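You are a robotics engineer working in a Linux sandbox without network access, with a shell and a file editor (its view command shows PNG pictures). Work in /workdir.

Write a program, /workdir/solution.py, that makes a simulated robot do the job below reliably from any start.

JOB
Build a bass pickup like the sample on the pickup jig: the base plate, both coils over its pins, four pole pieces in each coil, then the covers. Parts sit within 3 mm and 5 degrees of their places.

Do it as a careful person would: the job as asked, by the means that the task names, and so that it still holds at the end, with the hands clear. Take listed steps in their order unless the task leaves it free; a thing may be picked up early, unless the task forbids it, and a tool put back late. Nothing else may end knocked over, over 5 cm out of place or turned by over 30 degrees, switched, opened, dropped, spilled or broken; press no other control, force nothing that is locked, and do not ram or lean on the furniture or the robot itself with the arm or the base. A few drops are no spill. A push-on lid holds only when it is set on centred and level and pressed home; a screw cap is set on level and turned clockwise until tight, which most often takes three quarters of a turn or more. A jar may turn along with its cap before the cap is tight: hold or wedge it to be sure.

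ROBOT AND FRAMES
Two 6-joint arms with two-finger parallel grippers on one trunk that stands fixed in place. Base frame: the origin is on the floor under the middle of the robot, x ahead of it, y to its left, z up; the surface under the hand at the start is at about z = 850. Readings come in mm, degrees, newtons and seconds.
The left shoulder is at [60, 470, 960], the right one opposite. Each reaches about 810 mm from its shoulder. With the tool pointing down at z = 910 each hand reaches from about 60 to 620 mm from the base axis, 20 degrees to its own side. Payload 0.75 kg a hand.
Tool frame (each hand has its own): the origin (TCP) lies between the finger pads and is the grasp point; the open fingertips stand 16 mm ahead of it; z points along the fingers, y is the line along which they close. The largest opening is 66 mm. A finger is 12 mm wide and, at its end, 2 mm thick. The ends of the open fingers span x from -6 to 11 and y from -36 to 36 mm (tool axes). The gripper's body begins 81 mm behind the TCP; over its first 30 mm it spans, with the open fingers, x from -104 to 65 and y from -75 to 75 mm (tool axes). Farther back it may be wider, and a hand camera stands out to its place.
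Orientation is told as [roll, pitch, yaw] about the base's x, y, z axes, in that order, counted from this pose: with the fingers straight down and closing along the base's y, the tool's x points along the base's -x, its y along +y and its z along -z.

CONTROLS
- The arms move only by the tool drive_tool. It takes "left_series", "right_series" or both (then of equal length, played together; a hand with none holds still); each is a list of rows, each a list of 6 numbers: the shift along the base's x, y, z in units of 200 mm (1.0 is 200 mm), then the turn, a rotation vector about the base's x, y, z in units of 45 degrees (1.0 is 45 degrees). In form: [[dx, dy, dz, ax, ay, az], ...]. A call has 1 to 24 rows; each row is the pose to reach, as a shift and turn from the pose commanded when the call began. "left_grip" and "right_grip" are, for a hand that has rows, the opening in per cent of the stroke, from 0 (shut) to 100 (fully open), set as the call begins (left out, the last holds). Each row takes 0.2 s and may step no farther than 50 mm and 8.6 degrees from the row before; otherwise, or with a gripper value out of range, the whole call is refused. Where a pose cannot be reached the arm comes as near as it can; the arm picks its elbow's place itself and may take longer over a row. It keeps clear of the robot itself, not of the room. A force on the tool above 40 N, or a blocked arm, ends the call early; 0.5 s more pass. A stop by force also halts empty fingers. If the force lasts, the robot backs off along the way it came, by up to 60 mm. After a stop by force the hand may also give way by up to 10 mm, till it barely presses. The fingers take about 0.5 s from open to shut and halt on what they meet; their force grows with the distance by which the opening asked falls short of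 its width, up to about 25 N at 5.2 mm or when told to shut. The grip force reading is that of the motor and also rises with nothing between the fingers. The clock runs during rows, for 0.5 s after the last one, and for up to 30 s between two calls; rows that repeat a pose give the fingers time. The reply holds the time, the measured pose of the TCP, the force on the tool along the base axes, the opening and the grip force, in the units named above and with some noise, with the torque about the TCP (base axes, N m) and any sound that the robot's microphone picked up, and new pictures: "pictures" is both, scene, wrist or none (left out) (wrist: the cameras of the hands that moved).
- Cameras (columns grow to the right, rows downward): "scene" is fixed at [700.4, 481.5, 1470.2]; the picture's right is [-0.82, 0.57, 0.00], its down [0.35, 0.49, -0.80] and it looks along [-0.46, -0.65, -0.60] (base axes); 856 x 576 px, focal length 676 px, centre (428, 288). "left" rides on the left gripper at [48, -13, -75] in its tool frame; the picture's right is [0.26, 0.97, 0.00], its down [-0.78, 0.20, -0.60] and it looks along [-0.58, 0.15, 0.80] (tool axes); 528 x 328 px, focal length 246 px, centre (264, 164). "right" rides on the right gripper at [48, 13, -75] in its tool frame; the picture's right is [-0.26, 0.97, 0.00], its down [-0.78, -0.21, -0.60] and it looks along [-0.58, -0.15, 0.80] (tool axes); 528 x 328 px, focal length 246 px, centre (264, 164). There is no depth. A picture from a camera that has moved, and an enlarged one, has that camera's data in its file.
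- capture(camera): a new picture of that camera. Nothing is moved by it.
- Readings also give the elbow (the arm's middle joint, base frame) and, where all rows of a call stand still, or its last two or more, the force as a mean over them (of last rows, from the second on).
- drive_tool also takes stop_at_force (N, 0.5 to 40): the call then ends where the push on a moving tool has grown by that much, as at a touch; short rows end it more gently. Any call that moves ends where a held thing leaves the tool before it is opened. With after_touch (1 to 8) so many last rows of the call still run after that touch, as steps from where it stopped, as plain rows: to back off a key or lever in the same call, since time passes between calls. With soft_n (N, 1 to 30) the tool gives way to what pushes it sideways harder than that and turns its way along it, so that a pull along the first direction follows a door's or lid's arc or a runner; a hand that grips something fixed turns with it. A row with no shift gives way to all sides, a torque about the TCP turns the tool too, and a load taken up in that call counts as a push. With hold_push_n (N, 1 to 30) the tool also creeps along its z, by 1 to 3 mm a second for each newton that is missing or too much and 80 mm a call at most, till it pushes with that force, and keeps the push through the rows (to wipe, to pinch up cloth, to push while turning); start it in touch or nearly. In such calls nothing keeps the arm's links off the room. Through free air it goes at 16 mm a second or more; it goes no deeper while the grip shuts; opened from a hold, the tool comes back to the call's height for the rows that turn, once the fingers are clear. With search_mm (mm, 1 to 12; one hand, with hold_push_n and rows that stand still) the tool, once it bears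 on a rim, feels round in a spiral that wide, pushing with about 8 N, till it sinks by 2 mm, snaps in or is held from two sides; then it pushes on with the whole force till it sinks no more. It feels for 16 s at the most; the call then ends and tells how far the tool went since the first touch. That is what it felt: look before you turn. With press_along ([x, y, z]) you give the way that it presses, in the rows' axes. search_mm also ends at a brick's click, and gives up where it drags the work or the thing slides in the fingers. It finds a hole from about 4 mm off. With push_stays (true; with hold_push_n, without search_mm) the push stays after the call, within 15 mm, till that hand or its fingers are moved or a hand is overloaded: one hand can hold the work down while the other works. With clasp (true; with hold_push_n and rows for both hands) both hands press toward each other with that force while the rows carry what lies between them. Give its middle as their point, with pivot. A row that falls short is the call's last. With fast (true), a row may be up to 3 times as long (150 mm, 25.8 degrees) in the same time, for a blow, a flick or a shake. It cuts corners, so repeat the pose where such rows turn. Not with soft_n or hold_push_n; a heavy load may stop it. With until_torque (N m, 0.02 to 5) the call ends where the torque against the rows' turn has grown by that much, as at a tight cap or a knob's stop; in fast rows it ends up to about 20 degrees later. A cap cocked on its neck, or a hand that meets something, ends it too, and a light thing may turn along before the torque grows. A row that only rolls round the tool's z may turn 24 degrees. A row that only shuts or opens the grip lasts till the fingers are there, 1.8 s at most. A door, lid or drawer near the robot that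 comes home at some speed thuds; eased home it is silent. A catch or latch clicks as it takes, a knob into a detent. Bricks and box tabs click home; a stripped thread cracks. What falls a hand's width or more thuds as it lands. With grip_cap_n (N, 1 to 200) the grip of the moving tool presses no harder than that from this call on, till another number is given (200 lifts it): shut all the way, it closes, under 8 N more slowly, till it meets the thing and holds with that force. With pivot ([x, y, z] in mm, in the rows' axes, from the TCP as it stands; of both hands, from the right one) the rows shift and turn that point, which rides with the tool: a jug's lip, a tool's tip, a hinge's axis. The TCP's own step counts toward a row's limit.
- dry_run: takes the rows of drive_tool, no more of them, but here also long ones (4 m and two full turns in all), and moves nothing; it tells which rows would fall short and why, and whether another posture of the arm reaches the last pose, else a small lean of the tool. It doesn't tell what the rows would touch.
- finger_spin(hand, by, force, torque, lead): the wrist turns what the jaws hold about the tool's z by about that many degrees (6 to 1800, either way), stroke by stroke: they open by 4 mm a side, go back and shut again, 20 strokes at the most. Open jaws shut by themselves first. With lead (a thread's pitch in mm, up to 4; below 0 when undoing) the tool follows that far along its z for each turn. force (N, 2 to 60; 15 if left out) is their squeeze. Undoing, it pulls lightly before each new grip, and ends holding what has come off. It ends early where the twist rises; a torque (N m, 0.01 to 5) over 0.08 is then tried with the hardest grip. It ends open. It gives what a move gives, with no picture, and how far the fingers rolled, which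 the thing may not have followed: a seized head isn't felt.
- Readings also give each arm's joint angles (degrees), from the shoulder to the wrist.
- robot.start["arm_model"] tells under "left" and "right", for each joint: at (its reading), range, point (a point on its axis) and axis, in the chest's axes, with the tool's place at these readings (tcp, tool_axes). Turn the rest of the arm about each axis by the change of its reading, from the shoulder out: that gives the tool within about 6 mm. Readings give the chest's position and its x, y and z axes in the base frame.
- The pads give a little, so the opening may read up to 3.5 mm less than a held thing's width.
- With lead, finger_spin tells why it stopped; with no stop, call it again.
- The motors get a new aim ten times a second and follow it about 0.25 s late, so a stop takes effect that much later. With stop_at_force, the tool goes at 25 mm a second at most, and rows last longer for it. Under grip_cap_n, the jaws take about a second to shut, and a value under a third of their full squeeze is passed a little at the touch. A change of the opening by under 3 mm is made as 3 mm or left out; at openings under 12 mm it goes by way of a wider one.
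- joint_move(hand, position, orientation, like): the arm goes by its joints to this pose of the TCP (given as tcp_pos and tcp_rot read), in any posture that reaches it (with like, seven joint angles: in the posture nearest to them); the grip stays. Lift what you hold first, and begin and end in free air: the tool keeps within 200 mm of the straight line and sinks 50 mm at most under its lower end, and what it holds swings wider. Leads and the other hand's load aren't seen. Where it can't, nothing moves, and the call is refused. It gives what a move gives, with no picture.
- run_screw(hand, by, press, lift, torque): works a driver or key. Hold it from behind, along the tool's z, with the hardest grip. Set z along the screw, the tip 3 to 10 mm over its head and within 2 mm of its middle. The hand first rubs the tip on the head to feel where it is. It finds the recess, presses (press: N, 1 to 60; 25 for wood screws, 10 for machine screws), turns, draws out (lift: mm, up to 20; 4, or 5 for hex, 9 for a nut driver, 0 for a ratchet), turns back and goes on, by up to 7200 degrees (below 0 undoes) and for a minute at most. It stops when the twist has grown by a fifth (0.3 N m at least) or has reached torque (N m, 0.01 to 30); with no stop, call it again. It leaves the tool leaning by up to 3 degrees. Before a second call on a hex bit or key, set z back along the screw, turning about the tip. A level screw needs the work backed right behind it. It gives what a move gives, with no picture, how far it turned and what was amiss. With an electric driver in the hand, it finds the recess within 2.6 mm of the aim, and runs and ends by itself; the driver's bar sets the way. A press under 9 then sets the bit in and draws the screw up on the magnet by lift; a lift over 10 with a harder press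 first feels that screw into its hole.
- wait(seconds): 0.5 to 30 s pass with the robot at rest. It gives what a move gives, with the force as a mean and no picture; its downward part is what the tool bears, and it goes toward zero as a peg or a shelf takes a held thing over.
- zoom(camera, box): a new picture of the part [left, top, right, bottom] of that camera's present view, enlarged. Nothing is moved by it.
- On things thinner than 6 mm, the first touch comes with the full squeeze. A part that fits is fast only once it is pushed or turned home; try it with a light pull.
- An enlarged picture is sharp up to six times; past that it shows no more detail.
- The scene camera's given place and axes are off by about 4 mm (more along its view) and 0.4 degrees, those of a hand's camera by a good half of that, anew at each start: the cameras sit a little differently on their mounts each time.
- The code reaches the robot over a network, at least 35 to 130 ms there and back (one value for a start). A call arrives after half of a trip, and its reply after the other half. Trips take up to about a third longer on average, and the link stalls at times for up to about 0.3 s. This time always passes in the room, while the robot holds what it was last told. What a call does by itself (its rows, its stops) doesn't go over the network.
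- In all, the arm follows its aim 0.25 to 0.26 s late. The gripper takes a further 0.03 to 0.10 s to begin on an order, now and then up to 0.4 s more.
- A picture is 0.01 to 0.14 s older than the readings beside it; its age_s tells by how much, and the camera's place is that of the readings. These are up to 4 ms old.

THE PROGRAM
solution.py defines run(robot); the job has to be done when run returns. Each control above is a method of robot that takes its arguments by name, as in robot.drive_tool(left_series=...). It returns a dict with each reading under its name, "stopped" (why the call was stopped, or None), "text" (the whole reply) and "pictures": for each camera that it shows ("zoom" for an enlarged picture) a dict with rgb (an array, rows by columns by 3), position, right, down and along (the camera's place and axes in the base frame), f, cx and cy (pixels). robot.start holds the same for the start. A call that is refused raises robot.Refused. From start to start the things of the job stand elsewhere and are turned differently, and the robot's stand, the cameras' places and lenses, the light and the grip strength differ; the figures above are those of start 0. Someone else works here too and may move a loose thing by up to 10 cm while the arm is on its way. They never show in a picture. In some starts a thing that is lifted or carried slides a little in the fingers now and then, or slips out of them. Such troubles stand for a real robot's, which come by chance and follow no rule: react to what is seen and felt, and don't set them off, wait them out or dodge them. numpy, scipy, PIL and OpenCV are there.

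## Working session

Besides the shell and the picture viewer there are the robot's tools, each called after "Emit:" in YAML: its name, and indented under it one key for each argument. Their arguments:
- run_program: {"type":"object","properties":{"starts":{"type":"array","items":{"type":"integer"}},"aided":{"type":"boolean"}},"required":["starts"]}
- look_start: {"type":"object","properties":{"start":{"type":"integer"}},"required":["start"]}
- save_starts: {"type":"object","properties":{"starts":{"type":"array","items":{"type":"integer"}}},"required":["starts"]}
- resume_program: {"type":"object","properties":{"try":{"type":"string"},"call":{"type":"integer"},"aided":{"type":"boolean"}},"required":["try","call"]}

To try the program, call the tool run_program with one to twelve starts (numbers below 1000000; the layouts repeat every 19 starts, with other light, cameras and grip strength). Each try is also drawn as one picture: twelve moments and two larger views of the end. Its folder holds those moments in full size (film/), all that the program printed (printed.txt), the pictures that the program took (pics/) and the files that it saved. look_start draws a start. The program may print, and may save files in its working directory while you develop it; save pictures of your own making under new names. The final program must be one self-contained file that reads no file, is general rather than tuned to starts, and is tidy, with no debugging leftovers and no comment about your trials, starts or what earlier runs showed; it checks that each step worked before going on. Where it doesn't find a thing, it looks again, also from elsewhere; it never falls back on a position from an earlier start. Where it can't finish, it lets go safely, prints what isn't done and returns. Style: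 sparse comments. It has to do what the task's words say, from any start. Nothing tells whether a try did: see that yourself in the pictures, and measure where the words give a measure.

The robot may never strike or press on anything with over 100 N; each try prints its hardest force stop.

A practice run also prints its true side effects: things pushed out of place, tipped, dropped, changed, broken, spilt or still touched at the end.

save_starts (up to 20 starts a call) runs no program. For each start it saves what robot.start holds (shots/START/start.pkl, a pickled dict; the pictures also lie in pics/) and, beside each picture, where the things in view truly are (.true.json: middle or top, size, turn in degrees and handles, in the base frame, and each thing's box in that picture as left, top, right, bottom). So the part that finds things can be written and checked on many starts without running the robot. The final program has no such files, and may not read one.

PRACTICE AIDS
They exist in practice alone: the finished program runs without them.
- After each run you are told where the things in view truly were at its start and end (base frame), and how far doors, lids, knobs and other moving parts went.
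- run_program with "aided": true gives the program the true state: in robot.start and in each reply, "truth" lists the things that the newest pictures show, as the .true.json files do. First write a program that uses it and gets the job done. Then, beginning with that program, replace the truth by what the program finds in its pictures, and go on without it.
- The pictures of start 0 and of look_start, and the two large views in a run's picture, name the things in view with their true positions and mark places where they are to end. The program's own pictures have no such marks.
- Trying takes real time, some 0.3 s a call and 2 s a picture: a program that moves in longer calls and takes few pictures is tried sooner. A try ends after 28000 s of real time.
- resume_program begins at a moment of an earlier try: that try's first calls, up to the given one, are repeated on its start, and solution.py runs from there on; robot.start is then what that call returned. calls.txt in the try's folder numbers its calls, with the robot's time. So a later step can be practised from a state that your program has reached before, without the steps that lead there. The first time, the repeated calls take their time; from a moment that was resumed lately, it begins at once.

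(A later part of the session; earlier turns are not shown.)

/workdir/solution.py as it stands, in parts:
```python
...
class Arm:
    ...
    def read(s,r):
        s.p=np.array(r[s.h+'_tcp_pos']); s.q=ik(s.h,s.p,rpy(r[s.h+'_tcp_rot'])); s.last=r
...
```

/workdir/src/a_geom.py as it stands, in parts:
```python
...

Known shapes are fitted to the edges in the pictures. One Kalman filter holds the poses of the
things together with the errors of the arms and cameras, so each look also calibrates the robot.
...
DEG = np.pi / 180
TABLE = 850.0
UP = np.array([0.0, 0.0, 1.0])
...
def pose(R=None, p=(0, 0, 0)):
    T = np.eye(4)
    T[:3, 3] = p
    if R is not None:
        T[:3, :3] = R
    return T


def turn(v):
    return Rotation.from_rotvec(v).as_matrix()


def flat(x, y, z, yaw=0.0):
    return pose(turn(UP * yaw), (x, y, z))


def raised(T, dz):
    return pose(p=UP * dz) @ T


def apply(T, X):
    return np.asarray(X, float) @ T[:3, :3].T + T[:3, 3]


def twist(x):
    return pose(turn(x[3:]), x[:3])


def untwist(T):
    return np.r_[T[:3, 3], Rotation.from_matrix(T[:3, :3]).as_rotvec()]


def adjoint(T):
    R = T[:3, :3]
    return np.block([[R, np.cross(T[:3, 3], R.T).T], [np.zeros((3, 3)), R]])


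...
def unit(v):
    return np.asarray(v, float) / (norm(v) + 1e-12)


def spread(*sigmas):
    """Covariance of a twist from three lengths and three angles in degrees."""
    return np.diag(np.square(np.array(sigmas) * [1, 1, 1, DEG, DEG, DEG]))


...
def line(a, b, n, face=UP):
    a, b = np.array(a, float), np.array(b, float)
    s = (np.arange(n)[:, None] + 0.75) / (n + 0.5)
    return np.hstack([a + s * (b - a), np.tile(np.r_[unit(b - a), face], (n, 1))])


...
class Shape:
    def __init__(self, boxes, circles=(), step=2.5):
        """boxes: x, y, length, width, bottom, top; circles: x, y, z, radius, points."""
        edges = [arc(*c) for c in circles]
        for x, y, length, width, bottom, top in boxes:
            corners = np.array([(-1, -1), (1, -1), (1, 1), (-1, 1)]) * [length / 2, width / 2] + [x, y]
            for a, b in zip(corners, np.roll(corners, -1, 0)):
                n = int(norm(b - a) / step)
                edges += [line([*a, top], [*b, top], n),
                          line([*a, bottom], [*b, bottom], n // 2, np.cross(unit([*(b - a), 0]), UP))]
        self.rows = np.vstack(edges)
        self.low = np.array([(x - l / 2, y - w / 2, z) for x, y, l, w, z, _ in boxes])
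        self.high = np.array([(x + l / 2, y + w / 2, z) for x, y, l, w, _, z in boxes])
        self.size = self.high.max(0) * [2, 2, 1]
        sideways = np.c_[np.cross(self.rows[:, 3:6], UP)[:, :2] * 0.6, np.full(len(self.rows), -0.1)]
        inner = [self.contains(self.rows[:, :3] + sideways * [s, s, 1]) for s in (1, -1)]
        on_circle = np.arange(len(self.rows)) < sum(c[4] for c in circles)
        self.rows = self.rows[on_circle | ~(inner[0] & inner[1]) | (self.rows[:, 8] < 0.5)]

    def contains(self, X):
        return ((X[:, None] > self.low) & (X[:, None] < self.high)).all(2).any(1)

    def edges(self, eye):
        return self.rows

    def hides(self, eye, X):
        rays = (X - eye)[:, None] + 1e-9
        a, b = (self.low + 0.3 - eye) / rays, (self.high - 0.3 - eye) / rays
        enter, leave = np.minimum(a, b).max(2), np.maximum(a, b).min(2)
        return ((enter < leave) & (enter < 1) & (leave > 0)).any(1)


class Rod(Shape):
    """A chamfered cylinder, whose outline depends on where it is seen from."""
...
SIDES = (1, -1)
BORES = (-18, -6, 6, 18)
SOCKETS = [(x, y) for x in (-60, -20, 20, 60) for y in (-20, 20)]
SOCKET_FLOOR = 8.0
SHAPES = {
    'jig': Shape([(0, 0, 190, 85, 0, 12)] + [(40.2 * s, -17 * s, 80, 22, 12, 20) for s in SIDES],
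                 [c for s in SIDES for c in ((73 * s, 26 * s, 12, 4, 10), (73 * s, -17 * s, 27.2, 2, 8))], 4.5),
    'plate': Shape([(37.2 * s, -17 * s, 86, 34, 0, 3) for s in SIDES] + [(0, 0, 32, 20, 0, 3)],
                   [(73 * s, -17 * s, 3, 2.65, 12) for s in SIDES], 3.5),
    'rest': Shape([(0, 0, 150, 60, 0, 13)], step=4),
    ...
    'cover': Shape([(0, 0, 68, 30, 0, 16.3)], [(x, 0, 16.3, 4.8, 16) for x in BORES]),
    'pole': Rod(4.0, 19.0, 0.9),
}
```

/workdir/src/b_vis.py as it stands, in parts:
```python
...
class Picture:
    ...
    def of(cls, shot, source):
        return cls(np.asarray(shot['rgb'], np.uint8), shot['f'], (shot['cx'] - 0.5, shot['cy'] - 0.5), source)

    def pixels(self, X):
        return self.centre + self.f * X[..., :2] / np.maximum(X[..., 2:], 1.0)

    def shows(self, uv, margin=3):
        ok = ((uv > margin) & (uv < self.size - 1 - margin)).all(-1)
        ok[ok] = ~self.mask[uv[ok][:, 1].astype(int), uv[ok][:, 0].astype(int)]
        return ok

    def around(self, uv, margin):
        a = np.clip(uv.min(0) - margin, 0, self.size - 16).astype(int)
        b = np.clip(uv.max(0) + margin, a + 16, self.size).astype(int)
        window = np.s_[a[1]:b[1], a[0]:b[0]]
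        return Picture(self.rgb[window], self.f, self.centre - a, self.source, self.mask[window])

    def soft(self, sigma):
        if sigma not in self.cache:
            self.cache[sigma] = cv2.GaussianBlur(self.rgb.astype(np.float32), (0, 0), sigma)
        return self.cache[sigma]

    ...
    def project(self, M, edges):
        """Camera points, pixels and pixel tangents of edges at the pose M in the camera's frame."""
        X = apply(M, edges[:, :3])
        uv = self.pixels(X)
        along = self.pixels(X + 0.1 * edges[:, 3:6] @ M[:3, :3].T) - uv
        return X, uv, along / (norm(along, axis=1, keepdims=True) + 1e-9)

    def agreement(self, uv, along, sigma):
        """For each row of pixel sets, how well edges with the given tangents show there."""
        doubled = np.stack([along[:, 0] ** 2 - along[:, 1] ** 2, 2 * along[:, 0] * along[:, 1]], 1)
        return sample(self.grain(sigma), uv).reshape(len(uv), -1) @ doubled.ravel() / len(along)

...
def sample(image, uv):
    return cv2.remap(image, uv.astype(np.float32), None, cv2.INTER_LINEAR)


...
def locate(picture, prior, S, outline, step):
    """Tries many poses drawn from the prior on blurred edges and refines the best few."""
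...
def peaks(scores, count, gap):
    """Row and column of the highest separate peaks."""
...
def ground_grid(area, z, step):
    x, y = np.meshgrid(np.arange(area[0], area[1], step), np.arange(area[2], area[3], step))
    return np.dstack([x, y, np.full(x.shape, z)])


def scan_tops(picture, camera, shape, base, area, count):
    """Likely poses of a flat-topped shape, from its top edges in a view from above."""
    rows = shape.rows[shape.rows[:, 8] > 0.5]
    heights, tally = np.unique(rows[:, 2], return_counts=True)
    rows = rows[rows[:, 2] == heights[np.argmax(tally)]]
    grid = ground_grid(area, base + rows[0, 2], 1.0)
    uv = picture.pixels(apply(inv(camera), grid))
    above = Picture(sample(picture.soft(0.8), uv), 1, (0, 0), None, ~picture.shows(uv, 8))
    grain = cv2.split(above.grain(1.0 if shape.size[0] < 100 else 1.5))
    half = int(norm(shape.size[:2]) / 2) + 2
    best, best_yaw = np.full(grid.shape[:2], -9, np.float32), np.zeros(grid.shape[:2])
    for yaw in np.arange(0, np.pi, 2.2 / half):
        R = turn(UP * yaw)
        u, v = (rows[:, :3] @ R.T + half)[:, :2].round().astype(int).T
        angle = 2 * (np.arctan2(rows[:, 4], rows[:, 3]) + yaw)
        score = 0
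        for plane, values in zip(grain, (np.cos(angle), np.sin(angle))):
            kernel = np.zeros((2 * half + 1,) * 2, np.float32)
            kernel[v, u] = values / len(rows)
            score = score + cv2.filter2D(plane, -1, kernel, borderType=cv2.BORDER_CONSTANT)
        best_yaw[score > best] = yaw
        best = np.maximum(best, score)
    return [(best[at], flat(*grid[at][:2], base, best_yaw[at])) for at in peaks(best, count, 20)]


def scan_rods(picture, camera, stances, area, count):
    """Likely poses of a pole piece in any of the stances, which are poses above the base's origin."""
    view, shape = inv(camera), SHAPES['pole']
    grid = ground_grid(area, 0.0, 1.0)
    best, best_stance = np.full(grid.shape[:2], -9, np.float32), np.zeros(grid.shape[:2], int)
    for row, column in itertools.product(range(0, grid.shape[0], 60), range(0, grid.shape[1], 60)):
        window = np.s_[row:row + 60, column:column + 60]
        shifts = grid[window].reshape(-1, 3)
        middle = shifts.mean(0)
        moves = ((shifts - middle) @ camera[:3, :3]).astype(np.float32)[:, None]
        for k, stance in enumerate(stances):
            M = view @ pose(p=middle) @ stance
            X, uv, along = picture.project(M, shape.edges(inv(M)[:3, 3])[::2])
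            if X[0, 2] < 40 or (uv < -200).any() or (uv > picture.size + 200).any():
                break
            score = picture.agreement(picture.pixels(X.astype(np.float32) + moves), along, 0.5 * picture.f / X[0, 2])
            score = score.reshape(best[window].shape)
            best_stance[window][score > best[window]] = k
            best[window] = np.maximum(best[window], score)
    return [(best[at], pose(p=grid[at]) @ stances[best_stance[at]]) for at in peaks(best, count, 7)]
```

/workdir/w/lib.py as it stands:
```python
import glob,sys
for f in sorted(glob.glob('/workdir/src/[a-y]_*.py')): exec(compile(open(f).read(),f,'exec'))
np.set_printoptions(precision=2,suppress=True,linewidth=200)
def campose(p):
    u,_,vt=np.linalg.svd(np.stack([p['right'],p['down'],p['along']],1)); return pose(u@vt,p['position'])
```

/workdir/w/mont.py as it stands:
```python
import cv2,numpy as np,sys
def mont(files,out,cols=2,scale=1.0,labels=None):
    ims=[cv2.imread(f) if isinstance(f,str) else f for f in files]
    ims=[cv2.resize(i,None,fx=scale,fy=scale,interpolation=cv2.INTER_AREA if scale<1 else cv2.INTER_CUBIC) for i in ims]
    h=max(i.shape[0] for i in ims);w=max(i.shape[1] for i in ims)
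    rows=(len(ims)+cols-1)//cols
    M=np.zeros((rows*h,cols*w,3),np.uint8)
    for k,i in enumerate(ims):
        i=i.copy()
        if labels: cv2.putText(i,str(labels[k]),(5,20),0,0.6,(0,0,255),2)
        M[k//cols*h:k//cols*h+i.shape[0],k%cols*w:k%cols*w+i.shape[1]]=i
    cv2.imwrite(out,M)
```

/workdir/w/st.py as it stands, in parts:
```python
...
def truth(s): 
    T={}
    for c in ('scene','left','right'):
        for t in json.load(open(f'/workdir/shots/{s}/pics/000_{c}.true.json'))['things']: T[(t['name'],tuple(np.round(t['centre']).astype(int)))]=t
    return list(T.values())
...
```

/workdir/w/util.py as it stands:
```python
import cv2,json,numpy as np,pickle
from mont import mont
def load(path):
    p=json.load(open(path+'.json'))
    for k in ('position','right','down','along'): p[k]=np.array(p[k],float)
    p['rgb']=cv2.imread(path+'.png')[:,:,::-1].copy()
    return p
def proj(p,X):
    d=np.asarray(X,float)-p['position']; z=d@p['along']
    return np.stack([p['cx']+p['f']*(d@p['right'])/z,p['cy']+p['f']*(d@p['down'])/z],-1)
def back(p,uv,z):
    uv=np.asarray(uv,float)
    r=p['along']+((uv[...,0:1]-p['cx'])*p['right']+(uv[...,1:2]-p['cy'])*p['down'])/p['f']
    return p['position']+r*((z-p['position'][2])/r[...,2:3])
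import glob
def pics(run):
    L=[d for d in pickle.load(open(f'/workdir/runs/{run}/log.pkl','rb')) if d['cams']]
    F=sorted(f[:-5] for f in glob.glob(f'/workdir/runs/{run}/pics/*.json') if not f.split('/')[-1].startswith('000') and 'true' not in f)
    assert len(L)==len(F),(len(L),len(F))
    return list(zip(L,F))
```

View /workdir/w/m0.png

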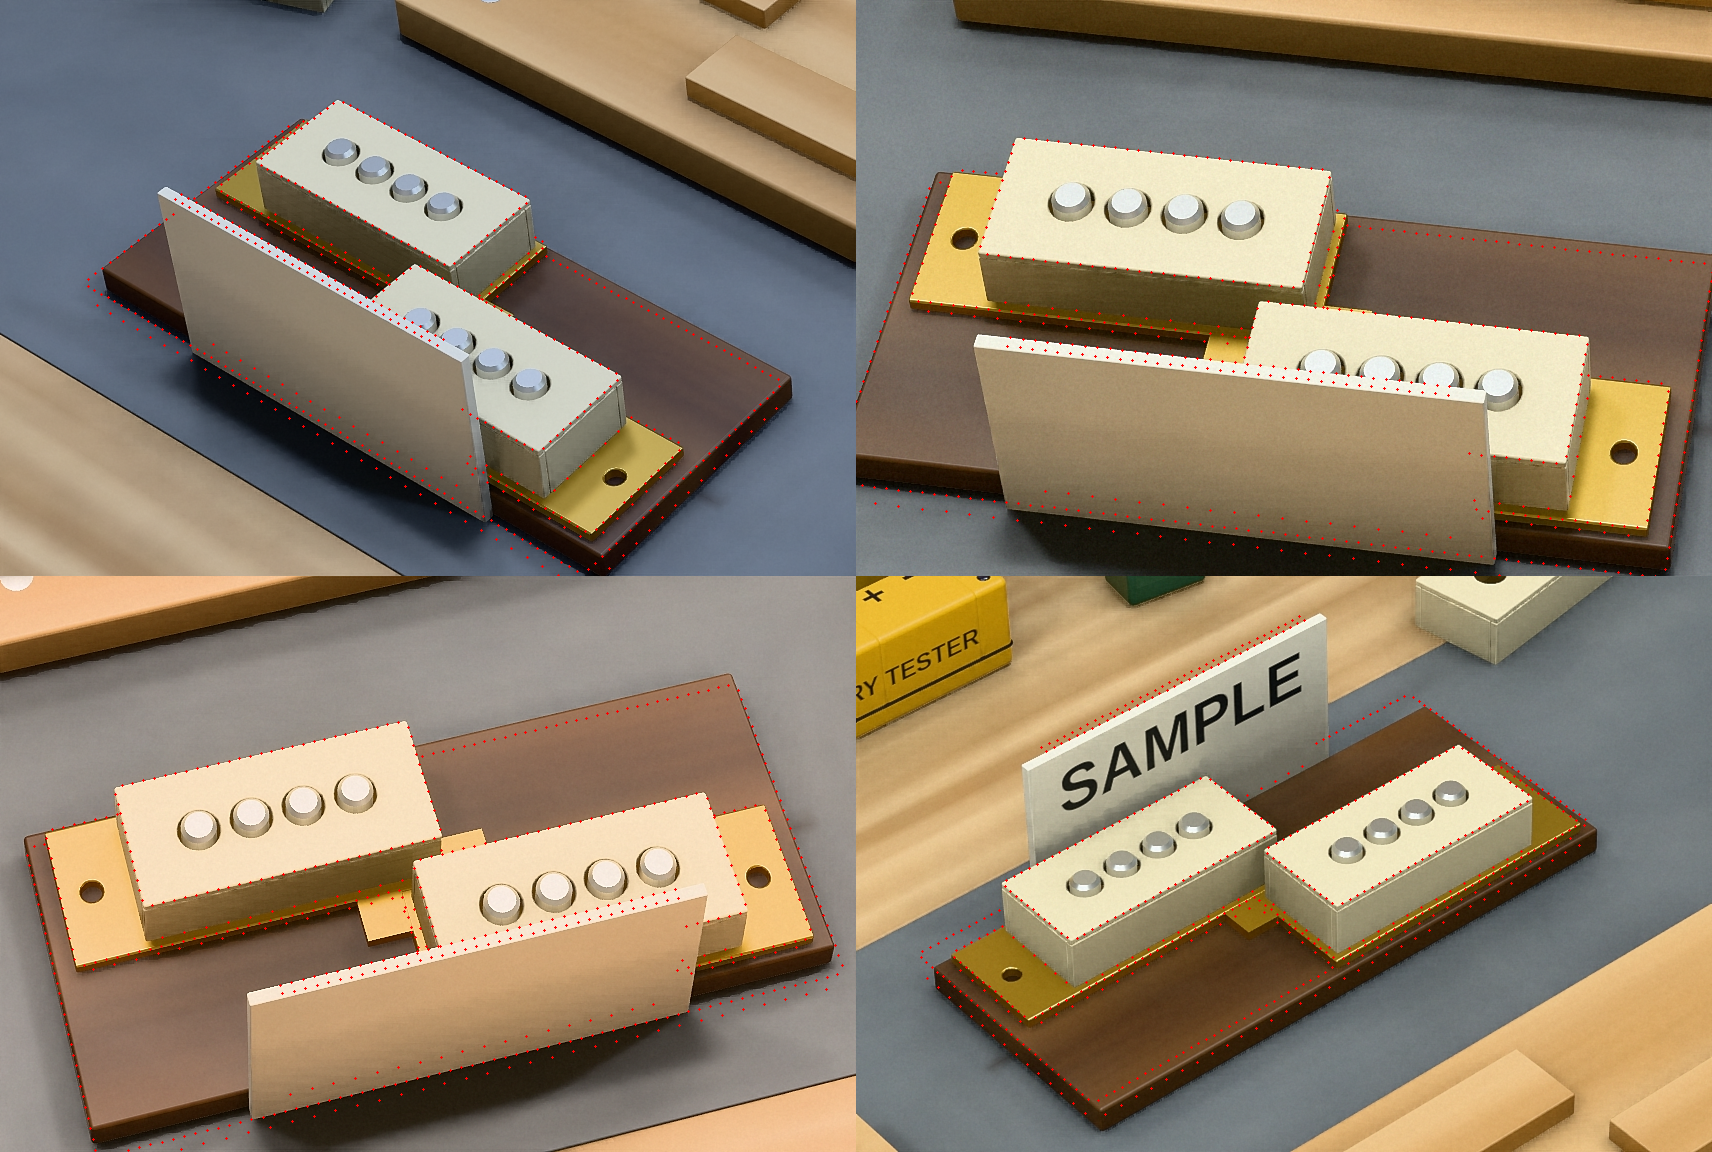

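```bash
cd /workdir/src; python3 - <<'E'
s=open('a_geom.py').read()
s=s.replace("""    'pole': Rod(4.0, 19.0, 0.9),
""","""    'pole': Rod(4.0, 19.0, 0.9),
    'sample': Shape([(0, 0, 170, 75, 0, 8)] + [(37.2 * s, -17 * s, 86, 34, 8, 11) for s in SIDES]
                    + [(30 * s, -17 * s, 68, 30, 11, 27.3) for s in SIDES],
                    [(30 * s + x, -17 * s, 27.3, 4.8, 14) for s in SIDES for x in BORES], 3.5),
""")
s=s.replace("""                   [(73 * s, -17 * s, 3, 2.65, 12) for s in SIDES], 3.5),""",
"""                   [(73 * s, -17 * s, 3, 2.65, 12) for s in SIDES], 3.5),""")
s=s.replace("""    def edges(self, eye):
        return self.rows
""","""    def distance(self, X):
        outside = np.maximum(self.low - X[:, None], X[:, None] - self.high)
        return (norm(np.maximum(outside, 0), axis=2) + np.minimum(outside.max(2), 0)).min(1)

    def edges(self, eye):
        return self.rows
""")
s=s.replace("""    def contains(self, X):
        return ((X[:, None] > self.low) & (X[:, None] < self.high)).all(2).any(1)

""","").replace("inner = [self.contains(self.rows[:, :3] + sideways * [s, s, 1]) for s in (1, -1)]","inner = [self.distance(self.rows[:, :3] + sideways * [s, s, 1]) < 0 for s in (1, -1)]")
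s=s.replace("""        self.size = self.high.max(0) * [2, 2, 1]
""","""        self.size = self.high.max(0) * [2, 2, 1]
        self.corners = np.array(list(itertools.product((-0.5, 0.5), (-0.5, 0.5), (0, 1)))) * self.size
""")
open('a_geom.py','w').write(s)
s=open('b_vis.py').read()
a=s.index("    grid = ground_grid(area, base + rows[0, 2], 1.0)"); b=s.index("def scan_rods")
s=s[:a]+'''    step = 1.4 if shape.size[0] < 100 else 2.5
    grid = ground_grid(area, base + rows[0, 2], step)
    X = apply(inv(camera), grid)
    uv = picture.pixels(X)
    blur = round(max(0.8, 0.4 * step * picture.f / np.median(norm(X, axis=2))), 1)
    above = Picture(sample(picture.soft(blur), uv), 1, (0, 0), None, ~picture.shows(uv, 8))
    grain = cv2.split(above.grain(0.8))
    half = int(norm(shape.size[:2]) / 2 / step) + 2
    best, best_yaw = np.full(grid.shape[:2], -9, np.float32), np.zeros(grid.shape[:2])
    for yaw in np.arange(0, np.pi, 1.6 / half):
        u, v = (rows[:, :3] @ turn(UP * yaw).T / step + half)[:, :2].round().astype(int).T
        angle = 2 * (np.arctan2(rows[:, 4], rows[:, 3]) + yaw)
        score = 0
        for plane, values in zip(grain, (np.cos(angle), np.sin(angle))):
            kernel = np.zeros((2 * half + 1,) * 2, np.float32)
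            np.add.at(kernel, (v, u), values / len(rows))
            score = score + cv2.filter2D(plane, -1, kernel, borderType=cv2.BORDER_CONSTANT)
        best_yaw[score > best] = yaw
        best = np.maximum(best, score)
    return [flat(*grid[at][:2], base, best_yaw[at]) for at in peaks(best, count, int(20 / step))]


'''+s[b:]
s=s.replace("return [(best[at], pose(p=grid[at]) @ stances[best_stance[at]]) for at in peaks(best, count, 7)]","return [pose(p=grid[at]) @ stances[best_stance[at]] for at in peaks(best, count, 7)]")
open('b_vis.py','w').write(s)
E
cat > c_world.py <<'E'


# ---------------------------------------------------------------- what is known

LOOK_NOISE = spread(0.08, 0.08, 0.1, 0.08, 0.08, 0.06)


class Thing:
    def __init__(self, kind, T):
        self.kind, self.shape, self.T = kind, SHAPES[kind], T
        self.slot = None
        self.placed = False

    @property
    def middle(self):
        return apply(self.T, UP * self.shape.size[2] / 2)

    def nudge(self, step):
        self.T = self.T @ twist(step)

    def distance(self, X):
        return self.shape.distance(apply(inv(self.T), X))


class World:
    """The filter. Its members are things and cameras, each with a slot of error states."""

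    def __init__(self):
        self.P = np.zeros((0, 0))
        self.members = []

    @property
    def things(self):
        return [m for m in self.members if isinstance(m, Thing)]

    def of_kind(self, kind):
        return [t for t in self.things if t.kind == kind]

    def add(self, member, cov):
        member.slot = np.arange(len(self.P), len(self.P) + len(cov))
        self.P = np.pad(self.P, (0, len(cov)))
        self.members.append(member)
        self.loosen(member, cov)
        return member

    def remove(self, member):
        if member in self.members:
            self.members.remove(member)
            keep = np.delete(np.arange(len(self.P)), member.slot)
            self.P = self.P[np.ix_(keep, keep)]
            for other in self.members:
                other.slot = np.searchsorted(keep, other.slot)

    def loosen(self, member, cov):
        self.P[np.ix_(member.slot, member.slot)] += cov

    def outline(self, thing, camera, M):
        """The edges of a thing that the camera can see when the thing has the pose M in its frame."""
        eye = inv(M)[:3, 3]
        edges = thing.shape.edges(eye)
        rays = eye - edges[:, :3]
        edges = edges[(rays * edges[:, 6:9]).sum(1) > 0.15 * norm(rays, axis=1)]
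        T = thing.T if camera is None else camera @ M
        for other in self.things if camera is not None else []:
            if other is not thing and norm(other.T[:3, 3] - T[:3, 3]) < 200:
                into = inv(other.T) @ thing.T
                edges = edges[~other.shape.hides(apply(inv(other.T), camera[:3, 3]), apply(into, edges[:, :3]))]
        return edges if thing.kind == 'pole' else edges[~thing.shape.hides(eye, edges[:, :3])]

    def predict(self, source, thing):
        camera, moves = source.camera()
        J = np.zeros((6, len(self.P)))
        J[:, source.slot] = -adjoint(inv(thing.T)) @ moves
        J[:, thing.slot] = np.eye(6)
        return camera, inv(camera) @ thing.T, J

    def match(self, picture, thing, slack=0.0):
        """Looks for a thing where it is expected, with the given further uncertainty."""
        camera, M, J = self.predict(picture.source, thing)
        S = J @ self.P @ J.T + LOOK_NOISE + slack
        fit = locate(picture, M, S, lambda at: self.outline(thing, camera, at), 0.5 if thing.kind == 'pole' else 1.0)
        miss = untwist(inv(M) @ fit.M)
        fit.surprise = miss @ np.linalg.solve(S - slack, miss)
        return fit

    def update(self, source, thing, fit):
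        total = np.zeros(len(self.P))
        for _ in range(3):
            _, M, J = self.predict(source, thing)
            PJ = self.P @ J.T
            damp = inv(np.eye(6) + fit.H @ (J @ PJ + LOOK_NOISE))
            step = PJ @ damp @ (fit.b - fit.H @ (untwist(inv(fit.M) @ M) - J @ total)) - total
            total += step
            for member in self.members:
                member.nudge(step[member.slot])
        self.P -= PJ @ damp @ fit.H @ PJ.T
        self.P = (self.P + self.P.T) / 2

    def see(self, picture, thing, slack=0.0):
        """Matches a thing and learns from it. With slack, the thing may have moved by that much."""
        fit = self.match(picture, thing)
        if np.any(slack) and not (convincing(thing, fit, 1.25) and fit.surprise < 30):
            wider = self.match(picture, thing, slack)
            if wider.quality > fit.quality + 0.02 or fit.surprise >= 30:
                if convincing(thing, wider):
                    self.loosen(thing, slack)
                fit, fit.surprise = wider, 0.0
        if not convincing(thing, fit) or fit.surprise > 60:
            return False
        self.update(picture.source, thing, fit)
        return True

    def clearance(self, X, ignore=()):
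        gaps = [t.distance(X).min() for t in self.things
                if t not in ignore and norm(t.T[:2, 3] - X[0, :2]) < 260]
        return min(gaps, default=99.0)


def convincing(thing, fit, margin=1.0):
    return fit.seen >= (20 if thing.kind == 'pole' else 35) and fit.quality > 0.3 * margin


def camera_of(shot):
    u, _, vt = np.linalg.svd(np.stack([shot['right'], shot['down'], shot['along']], 1))
    return pose(u @ vt, shot['position'])


class Scene:
    """The fixed camera."""

    def __init__(self, robot, world):
        self.robot, self.T = robot, camera_of(robot.start['pictures']['scene'])
        world.add(self, spread(4, 4, 9, 0.4, 0.4, 0.4))

    def camera(self):
        return self.T, adjoint(self.T)

    def nudge(self, step):
        self.T = self.T @ twist(step)

    def panorama(self, area, scale=3):
        """The whole view, made sharp by enlarged pictures where it shows the area."""
        whole = Picture.of(self.robot.capture(camera='scene')['pictures']['scene'], self)
        rgb = cv2.resize(whole.rgb, None, fx=scale, fy=scale, interpolation=cv2.INTER_CUBIC).astype(np.float32)
        centre = (whole.centre + 0.5) * scale - 0.5
        wanted = whole.pixels(apply(inv(self.T), ground_grid(area, TABLE + 10, 15)).reshape(-1, 3))
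        tile = whole.size // scale
        for cell in itertools.product(range(scale), repeat=2):
            corner = tile * cell
            if ((wanted > corner) & (wanted < corner + tile)).all(1).any():
                box = [int(v) for v in (*corner, *(corner + tile))]
                part = Picture.of(self.robot.zoom(camera='scene', box=box)['pictures']['zoom'], self)
                ratio = scale * whole.f / part.f
                shift = centre - ratio * part.centre - corner * scale
                window = np.s_[box[1] * scale:box[3] * scale, box[0] * scale:box[2] * scale]
                sharp = cv2.warpAffine(part.rgb.astype(np.float32), np.c_[np.eye(2) * ratio, shift],
                                       rgb[window].shape[1::-1], borderMode=cv2.BORDER_REPLICATE)
                rgb[window] = sharp + cv2.GaussianBlur(rgb[window] - sharp, (0, 0), 10)
        return Picture(np.clip(rgb, 0, 255).astype(np.uint8), whole.f * scale, centre, self)
E
cat > d_find.py <<'E'


# ---------------------------------------------------------------- finding things

COUNTS = {'jig': 1, 'sample': 1, 'holder': 1, 'plate': 1, 'rest': 1, 'cover': 2, 'coil': 2, 'pole': 8}
BENCH = (180, 700, -660, 440)
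RESTING = spread(0.001, 0.001, 0.15, 0.08, 0.08, 0.001)
ANYWHERE = spread(30, 30, 0, 0, 0, 20)
LYING = [flat(0, 0, TABLE + 4, yaw) @ pose(turn([0, np.pi / 2, 0])) @ pose(p=-9.5 * UP)
         for yaw in np.arange(0, np.pi, np.pi / 12)]


def unexplained(world, picture):
    """The picture with the edges of the known things masked."""
    camera, mask = picture.source.camera()[0], picture.mask.astype(np.uint8)
    for thing in world.things:
        M = inv(camera) @ thing.T
        edges = world.outline(thing, camera, M)
        if len(edges) and M[2, 3] > 30:
            scale = picture.f / M[2, 3]
            X, uv, along = picture.project(M, edges)
            if thing.kind in ('jig', 'holder', 'rest', 'plate'):
                for a, b in zip(uv - 2.4 * scale * along, uv + 2.4 * scale * along):
                    cv2.line(mask, tuple(np.int32(a).tolist()), tuple(np.int32(b).tolist()), 1, int(1.5 * scale) + 1)
            else:
                corners = picture.pixels(apply(M, thing.shape.corners))
                cv2.fillConvexPoly(mask, cv2.convexHull(np.int32(corners)), 1)
    return Picture(picture.rgb, picture.f, picture.centre, picture.source, mask > 0)


def supported(world, T, kind, eye):
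    """The pose moved along the line of sight until the thing rests on whatever is under it."""
    top = apply(T, UP * SHAPES[kind].size[2] * 0.7)
    low = apply(T, SHAPES[kind].corners)[:, 2].min()
    for dz in np.arange(45.0, 0.0, -1.0) + TABLE - low:
        shift = (eye - top) * dz / (eye[2] - top[2])
        foot = np.r_[(apply(T, UP * SHAPES[kind].size[2] / 2) + shift)[:2], low + dz - 0.5][None]
        if any(t.distance(foot)[0] < 0 for t in world.things if t.kind in ('jig', 'holder', 'rest', 'plate')):
            return pose(p=shift) @ T
    return pose(p=(eye - top) * (TABLE - low) / (eye[2] - top[2])) @ T


def pole_likeness(world, picture, thing, fit):
    """High only where the end, both flanks and the foot all show, and the end is the lighter part."""
    edges = world.outline(thing, picture.source.camera()[0], fit.M)
    _, uv, along = picture.project(fit.M, edges)
    eye = inv(fit.M)[:3, 3]
    near = np.abs(edges[:, 2] - (19 if eye[2] > 9.5 else 0)) < 1
    flank = np.abs(edges[:, 5]) > 0.9
    left = edges[:, :2] @ [-eye[1], eye[0]] > 0
    parts = [near & ~flank & left, near & ~flank & ~left, flank & left, flank & ~left, ~near & ~flank]
    close = picture.around(uv, 25)
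    shift = close.centre - picture.centre
    scores = [close.agreement(uv[None, p] + shift, along[p], 0.2 * picture.f / fit.M[2, 3])[0]
              for p in parts if p.sum() >= 4]
    if len(scores) < 4:
        return 0.0
    likeness = np.mean(np.sqrt(np.maximum(scores, 0))) ** 2
    if abs(thing.T[2, 2]) > 0.7:
        body = np.r_[unit(eye[:2]) * 4, 0]
        points = apply(fit.M, [UP * 19, body + UP * 14, body + UP * 10])
        end, *flanks = sample(close.soft(1.0), close.pixels(points)[None])[0].min(1)
        likeness += 0.3 * np.clip((end - np.mean(flanks)) / (end + 10) - 0.15, -0.6, 0.15)
    return likeness


def candidates(world, picture, kind, area, lying):
    camera = picture.source.camera()[0]
    if kind == 'rest':
        return [raised(t.T, TABLE - t.T[2, 3]) for t in world.of_kind('plate') if t.T[2, 3] > TABLE + 8]
    fresh = unexplained(world, picture)
    if kind == 'plate':
        found = scan_tops(fresh, camera, SHAPES[kind], TABLE + 13, area, 2)
        return found + [supported(world, T, kind, camera[:3, 3]) for T in found]
    if kind != 'pole':
        found = scan_tops(fresh, camera, SHAPES[kind], TABLE, area, 3 * COUNTS[kind])
        return [supported(world, T, kind, camera[:3, 3]) for T in found] if kind in ('coil', 'cover') else found
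    found = [supported(world, T, kind, camera[:3, 3])
             for T in scan_rods(fresh, camera, LYING if lying else [flat(0, 0, TABLE)], area, 30)]
    for holder, (x, y) in itertools.product(world.of_kind('holder'), SOCKETS):
        socket = holder.T @ flat(x, y, SOCKET_FLOOR)
        if lying:
            found += [socket @ flat(0, 0, 1.7, yaw) @ pose(turn([0, 27 * DEG, 0]), (-1.2, 0, 0))
                      for yaw in np.arange(0, 2 * np.pi, np.pi / 6)]
        else:
            found.append(socket)
    return found


def detect(world, picture, kind, area=BENCH, lying=False, least=0.4, avoid=()):
    """Adds the things of a kind that are still missing, as far as the picture shows them."""
    if len(world.of_kind(kind)) >= COUNTS[kind]:
        return
    guess = spread(1.5, 1.5, 0, 0, 0, 2) if kind != 'pole' else spread(0.8, 0.8, 0, 0, 0, 0)
    if kind == 'rest':
        guess = spread(4, 4, 0, 0, 0, 2)
    if lying:
        guess = spread(1, 1, 1, 5, 5, 0)
    ranked = []
    for T in candidates(world, picture, kind, area, lying):
        thing = world.add(Thing(kind, T), RESTING + guess)
        fit = world.match(picture, thing)
        if fit.H is not None and not any(norm(thing.middle - spot) < 8 for spot in avoid):
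            fit.merit = pole_likeness(world, picture, thing, fit) if kind == 'pole' else fit.quality
            ranked.append((-fit.merit, len(ranked), thing, fit))
        world.remove(thing)
    for _, _, thing, fit in sorted(ranked):
        inside = apply(thing.T, (thing.shape.corners - UP * thing.shape.size[2] / 2) * 0.5 + UP * thing.shape.size[2] / 2)
        crowded = world.clearance(np.vstack([thing.middle, inside]),
                                  world.of_kind('holder') if kind == 'pole' else ()) < 0.5
        if fit.merit > least and not crowded and len(world.of_kind(kind)) < COUNTS[kind]:
            world.add(thing, RESTING + guess + (guess if lying else ANYWHERE if kind != 'pole' else 900 * guess))
            world.update(picture.source, thing, fit)
            thing.merit = fit.merit
E
cd ../w; cat > t3.py <<'E'
from lib import *
from st import truth
from util import load
import time,glob
NM={'plate':'base plate','coil':'pickup coil','cover':'pickup cover','holder':'pole piece holder','jig':'sample pickup','sample':'sample pickup','pole':'pole piece','rest':'plate rest'}
class R:
    def __init__(s,run):
        s.F=[load(f[:-5]) for f in sorted(glob.glob(f'/workdir/runs/{run}/pics/0[01]*.json')) if 'true' not in f and '/000' not in f]
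        s.start={'pictures':{'scene':s.F[0]}}
    def capture(s,camera): return {'pictures':{'scene':s.F[0]}}
    def zoom(s,camera,box):
        p=s.F[0]; c=[(p['cx']-box[0])*3,(p['cy']-box[1])*3]
        z=min(s.F[1:],key=lambda z:abs(z['cx']-c[0])+abs(z['cy']-c[1]))
        if abs(z['cx']-c[0])+abs(z['cy']-c[1])>20:
            z=dict(p,rgb=cv2.resize(p['rgb'][box[1]:box[3],box[0]:box[2]],None,fx=3,fy=3,interpolation=cv2.INTER_CUBIC),f=3*p['f'],cx=c[0],cy=c[1])
        return {'pictures':{'zoom':z}}
def show(w,pic,tr,k):
    o=[]
    for th in w.of_kind(k):
        d=min((np.array(t['centre'][:2])-[128*(k=='jig'),0]-th.middle[:2] for t in tr if t['name']==NM[k]),key=norm)
        o.append('%s%.2f%s'%('' if norm(d)<16 else '(FALSE %d,%d,%d)'%tuple(th.middle),th.merit,'' if abs(th.T[2,2])>.99 else 'L'))
    return k+' '+' '.join(o)
if __name__=='__main__':
  for s in map(int,sys.argv[1:]):
    r=R(f'008_start{s}'); w=World(); sc=Scene(r,w); t0=time.time(); pic=sc.panorama(BENCH); tr=truth(s); o=[]
    for k in list(COUNTS)[:-1]: detect(w,pic,k,least=0.3); o.append(show(w,pic,tr,k))
    t1=time.time(); COUNTS['pole']=12; detect(w,pic,'pole',least=0.0); t2=time.time()
    print(s,'%.0f %.0f'%(t1-t0,t2-t1),*o,'\n   ',show(w,pic,tr,'pole'))
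    for t in w.of_kind('pole'):
        if t.merit<0.33 or min(norm(np.array(x['centre'][:2])-t.middle[:2]) for x in tr if x['name']=='pole piece')>16: w.remove(t)
    if len(w.of_kind('pole'))<8:
        COUNTS['pole']=11; detect(w,pic,'pole',lying=True,least=0.0); print('    %.0f'%(time.time()-t2),show(w,pic,tr,'pole'))
    COUNTS['pole']=8
E
export OMP_NUM_THREADS=1 OPENBLAS_NUM_THREADS=1; python3 t3.py 0 1 2 3 4 > o1.txt 2>&1 & python3 t3.py 5 6 7 8 12; wait; cat o1.txt
```

```text
5 55 22 jig 0.57 sample 0.44 holder 0.69 plate 0.60 rest 0.51 cover 0.66 0.65 coil 0.66 0.65 
    pole 0.57 0.56 0.55 0.54 0.52 0.52 0.50 0.46 0.45 (FALSE 613,-261,859)0.29 (FALSE 669,-192,859)0.20 (FALSE 669,-189,859)0.19
6 50 14 jig 0.62 sample  holder 0.69 plate 0.66 rest 0.53 cover 0.70 0.65 coil 0.72 0.69 
    pole 0.60 0.59 0.57 0.56 0.56 0.55 0.54 0.54 (FALSE 669,-284,859)0.21 (FALSE 573,-157,859)0.21 (FALSE 536,-150,859)0.21 (FALSE 536,-150,859)0.21
7 41 12 jig 0.57 sample 0.41 holder 0.65 plate 0.57 rest 0.49 cover 0.58 0.57 coil 0.70 0.67 
    pole 0.48 0.48 0.46 0.43 0.40 0.30 0.30 (FALSE 651,-280,859)0.25 0.24 (FALSE 520,-213,859)0.18 (FALSE 588,-242,859)0.18 (FALSE 520,-224,859)0.17
    34 pole 0.48 0.48 0.46 0.43 0.40 (FALSE 448,45,868)0.42L 0.42L (FALSE 448,85,868)0.40L (FALSE 408,85,868)0.38L 0.35L (FALSE 408,124,868)0.35L
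8 38 11 jig 0.61 sample  holder 0.68 plate 0.63 rest 0.54 cover 0.68 0.68 coil 0.70 0.70 
    pole 0.60 0.60 0.60 0.60 0.57 0.57 0.48 0.46 0.35 (FALSE 574,-2,859)0.21 (FALSE 574,-26,859)0.19 (FALSE 540,-63,859)0.19
12 37 25 jig 0.61 sample 0.47 holder 0.69 plate 0.62 rest 0.50 cover 0.70 0.69 coil 0.70 0.69 
    pole 0.49 0.49 0.45 0.43 0.42 0.41 0.41 0.29 (FALSE 675,-11,859)0.17 (FALSE 212,-419,859)0.17 (FALSE 608,-159,859)0.15 (FALSE 506,335,859)0.15
    49 pole 0.49 0.49 0.45 0.43 0.42 0.41 0.41 (FALSE 645,209,854)0.32L (FALSE 254,-456,855)0.32L (FALSE 539,355,854)0.31L (FALSE 633,288,852)0.29L
0 55 19 jig 0.56 sample 0.46 holder 0.70 plate 0.60 rest 0.56 cover 0.68 0.67 coil 0.66 0.64 
    pole 0.58 0.58 0.58 0.56 0.56 0.56 0.55 0.55 0.55 0.55 0.52 0.52
1 50 15 jig 0.61 sample 0.42 holder 0.68 plate 0.64 rest 0.53 cover 0.68 0.66 coil 0.71 0.71 
    pole 0.65 0.60 0.58 0.58 0.58 0.57 0.57 0.54 (FALSE 683,-244,859)0.25 (FALSE 666,-343,859)0.24 (FALSE 698,-314,859)0.23 (FALSE 683,-224,859)0.18
2 42 12 jig 0.61 sample 0.44 holder 0.70 plate 0.63 rest 0.57 cover 0.62 0.60 coil 0.68 0.67 
    pole 0.60 0.60 0.59 0.57 0.52 0.52 0.51 0.49 (FALSE 639,-43,859)0.26 (FALSE 610,-169,859)0.25 (FALSE 636,-201,859)0.24 (FALSE 636,-201,859)0.24
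3 39 11 jig 0.60 sample 0.45 holder 0.68 plate 0.60 rest 0.49 cover 0.68 0.68 coil 0.72 0.71 
    pole 0.55 0.54 0.52 0.51 0.43 0.39 0.38 0.35 (FALSE 645,-326,859)0.25 (FALSE 638,-140,859)0.23 (FALSE 638,-141,859)0.22 (FALSE 666,-194,859)0.17
4 36 12 jig 0.59 sample 0.41 holder 0.70 plate 0.62 rest 0.53 cover 0.71 0.69 coil 0.67 0.66 
    pole 0.61 0.60 0.60 0.57 0.57 0.56 0.56 0.56 0.54 0.46 (FALSE 681,-297,859)0.25 (FALSE 681,-297,859)0.24
```

```bash
cd /workdir/w; export OMP_NUM_THREADS=1 OPENBLAS_NUM_THREADS=1; python3 -m cProfile -s tottime t3.py 6 | head -22 | cut -c1-150; cat > t4.py <<'E'
from t3 import *
for s in (0,3,4,7,8,12):
    r=R(f'008_start{s}'); w=World(); sc=Scene(r,w); pic=sc.panorama(BENCH); tr=truth(s)
    detect(w,pic,'holder',area=(380,620,-150,260)); h=w.of_kind('holder')[0]; M=inv(sc.T)@h.T; o=[]
    for x,y in SOCKETS:
        g=lambda r,n: sample(pic.soft(1.0),pic.pixels(apply(M,arc(x,y,14,r,n)[:,:3]))[None])[0]
        a=g(2.2,12); b=np.median(g(8,12),0)
        full=min(norm(np.array(t['centre'][:2])-apply(h.T,[x,y,0])[:2]) for t in tr if t['name']=='pole piece')<15
        o.append('%s%.2f/%.2f'%('*' if full else '',np.median(a.sum(1))/b.sum(),np.median(a[:,2])/b[2]))
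    print(s,*o)
E
python3 t4.py
```

```text
6 42 13 jig 0.62 sample  holder 0.69 plate 0.66 rest 0.53 cover 0.70 0.65 coil 0.72 0.69 
    pole 0.60 0.59 0.57 0.56 0.56 0.55 0.54 0.54 (FALSE 669,-284,859)0.21 (FALSE 573,-157,859)0.21 (FALSE 536,-150,859)0.21 (FALSE 536,-150,859)0.21
         4594048 function calls (4569399 primitive calls) in 56.218 seconds

   Ordered by: internal time

   ncalls  tottime  percall  cumtime  percall filename:lineno(function)
      818   31.579    0.039   31.579    0.039 {filter2D}
      407    2.840    0.007    2.840    0.007 {GaussianBlur}
    99985    2.787    0.000    2.787    0.000 {method 'reduce' of 'numpy.ufunc' objects}
      962    2.416    0.003    6.797    0.007 b_vis.py:35(grain)
    13376    1.626    0.000    1.626    0.000 b_vis.py:16(pixels)
    86538    1.310    0.000    1.310    0.000 {method 'astype' of 'numpy.ndarray' objects}
      516    0.873    0.002    1.735    0.003 b_vis.py:39(<genexpr>)
     8088    0.781    0.000    0.781    0.000 {remap}
       64    0.580    0.009   12.835    0.201 b_vis.py:117(locate)
    26689    0.565    0.000    0.752    0.000 _index_tricks_impl.py:344(__getitem__)
      443    0.540    0.001    8.912    0.020 b_vis.py:91(refine)
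     7655    0.441    0.000    1.601    0.000 a_geom.py:53(untwist)
        6    0.432    0.072   34.410    5.735 b_vis.py:167(scan_tops)
      243    0.430    0.002    0.430    0.002 _methods.py:98(_clip)
     1772    0.423    0.000    1.224    0.001 b_vis.py:58(nearest_edges)
0 *0.72/0.64 *0.70/0.62 0.33/0.19 0.36/0.22 0.33/0.21 0.36/0.22 0.35/0.24 0.34/0.20
3 *0.78/0.72 *0.79/0.70 0.70/0.67 0.70/0.65 0.72/0.69 0.67/0.64 0.67/0.65 0.64/0.60
4 *0.70/0.64 *0.66/0.59 0.27/0.18 0.27/0.18 0.28/0.20 0.26/0.17 0.27/0.20 0.25/0.16
7 *0.86/0.73 *0.86/0.72 0.73/0.63 *0.87/0.74 0.76/0.66 0.72/0.61 0.76/0.67 0.70/0.61
8 *0.69/0.57 *0.68/0.56 *0.76/0.70 0.51/0.43 0.49/0.43 0.46/0.37 0.49/0.43 0.43/0.32
12 *0.68/0.63 *0.73/0.70 0.38/0.26 0.39/0.26 0.39/0.26 0.39/0.27 0.38/0.24 0.38/0.25
```

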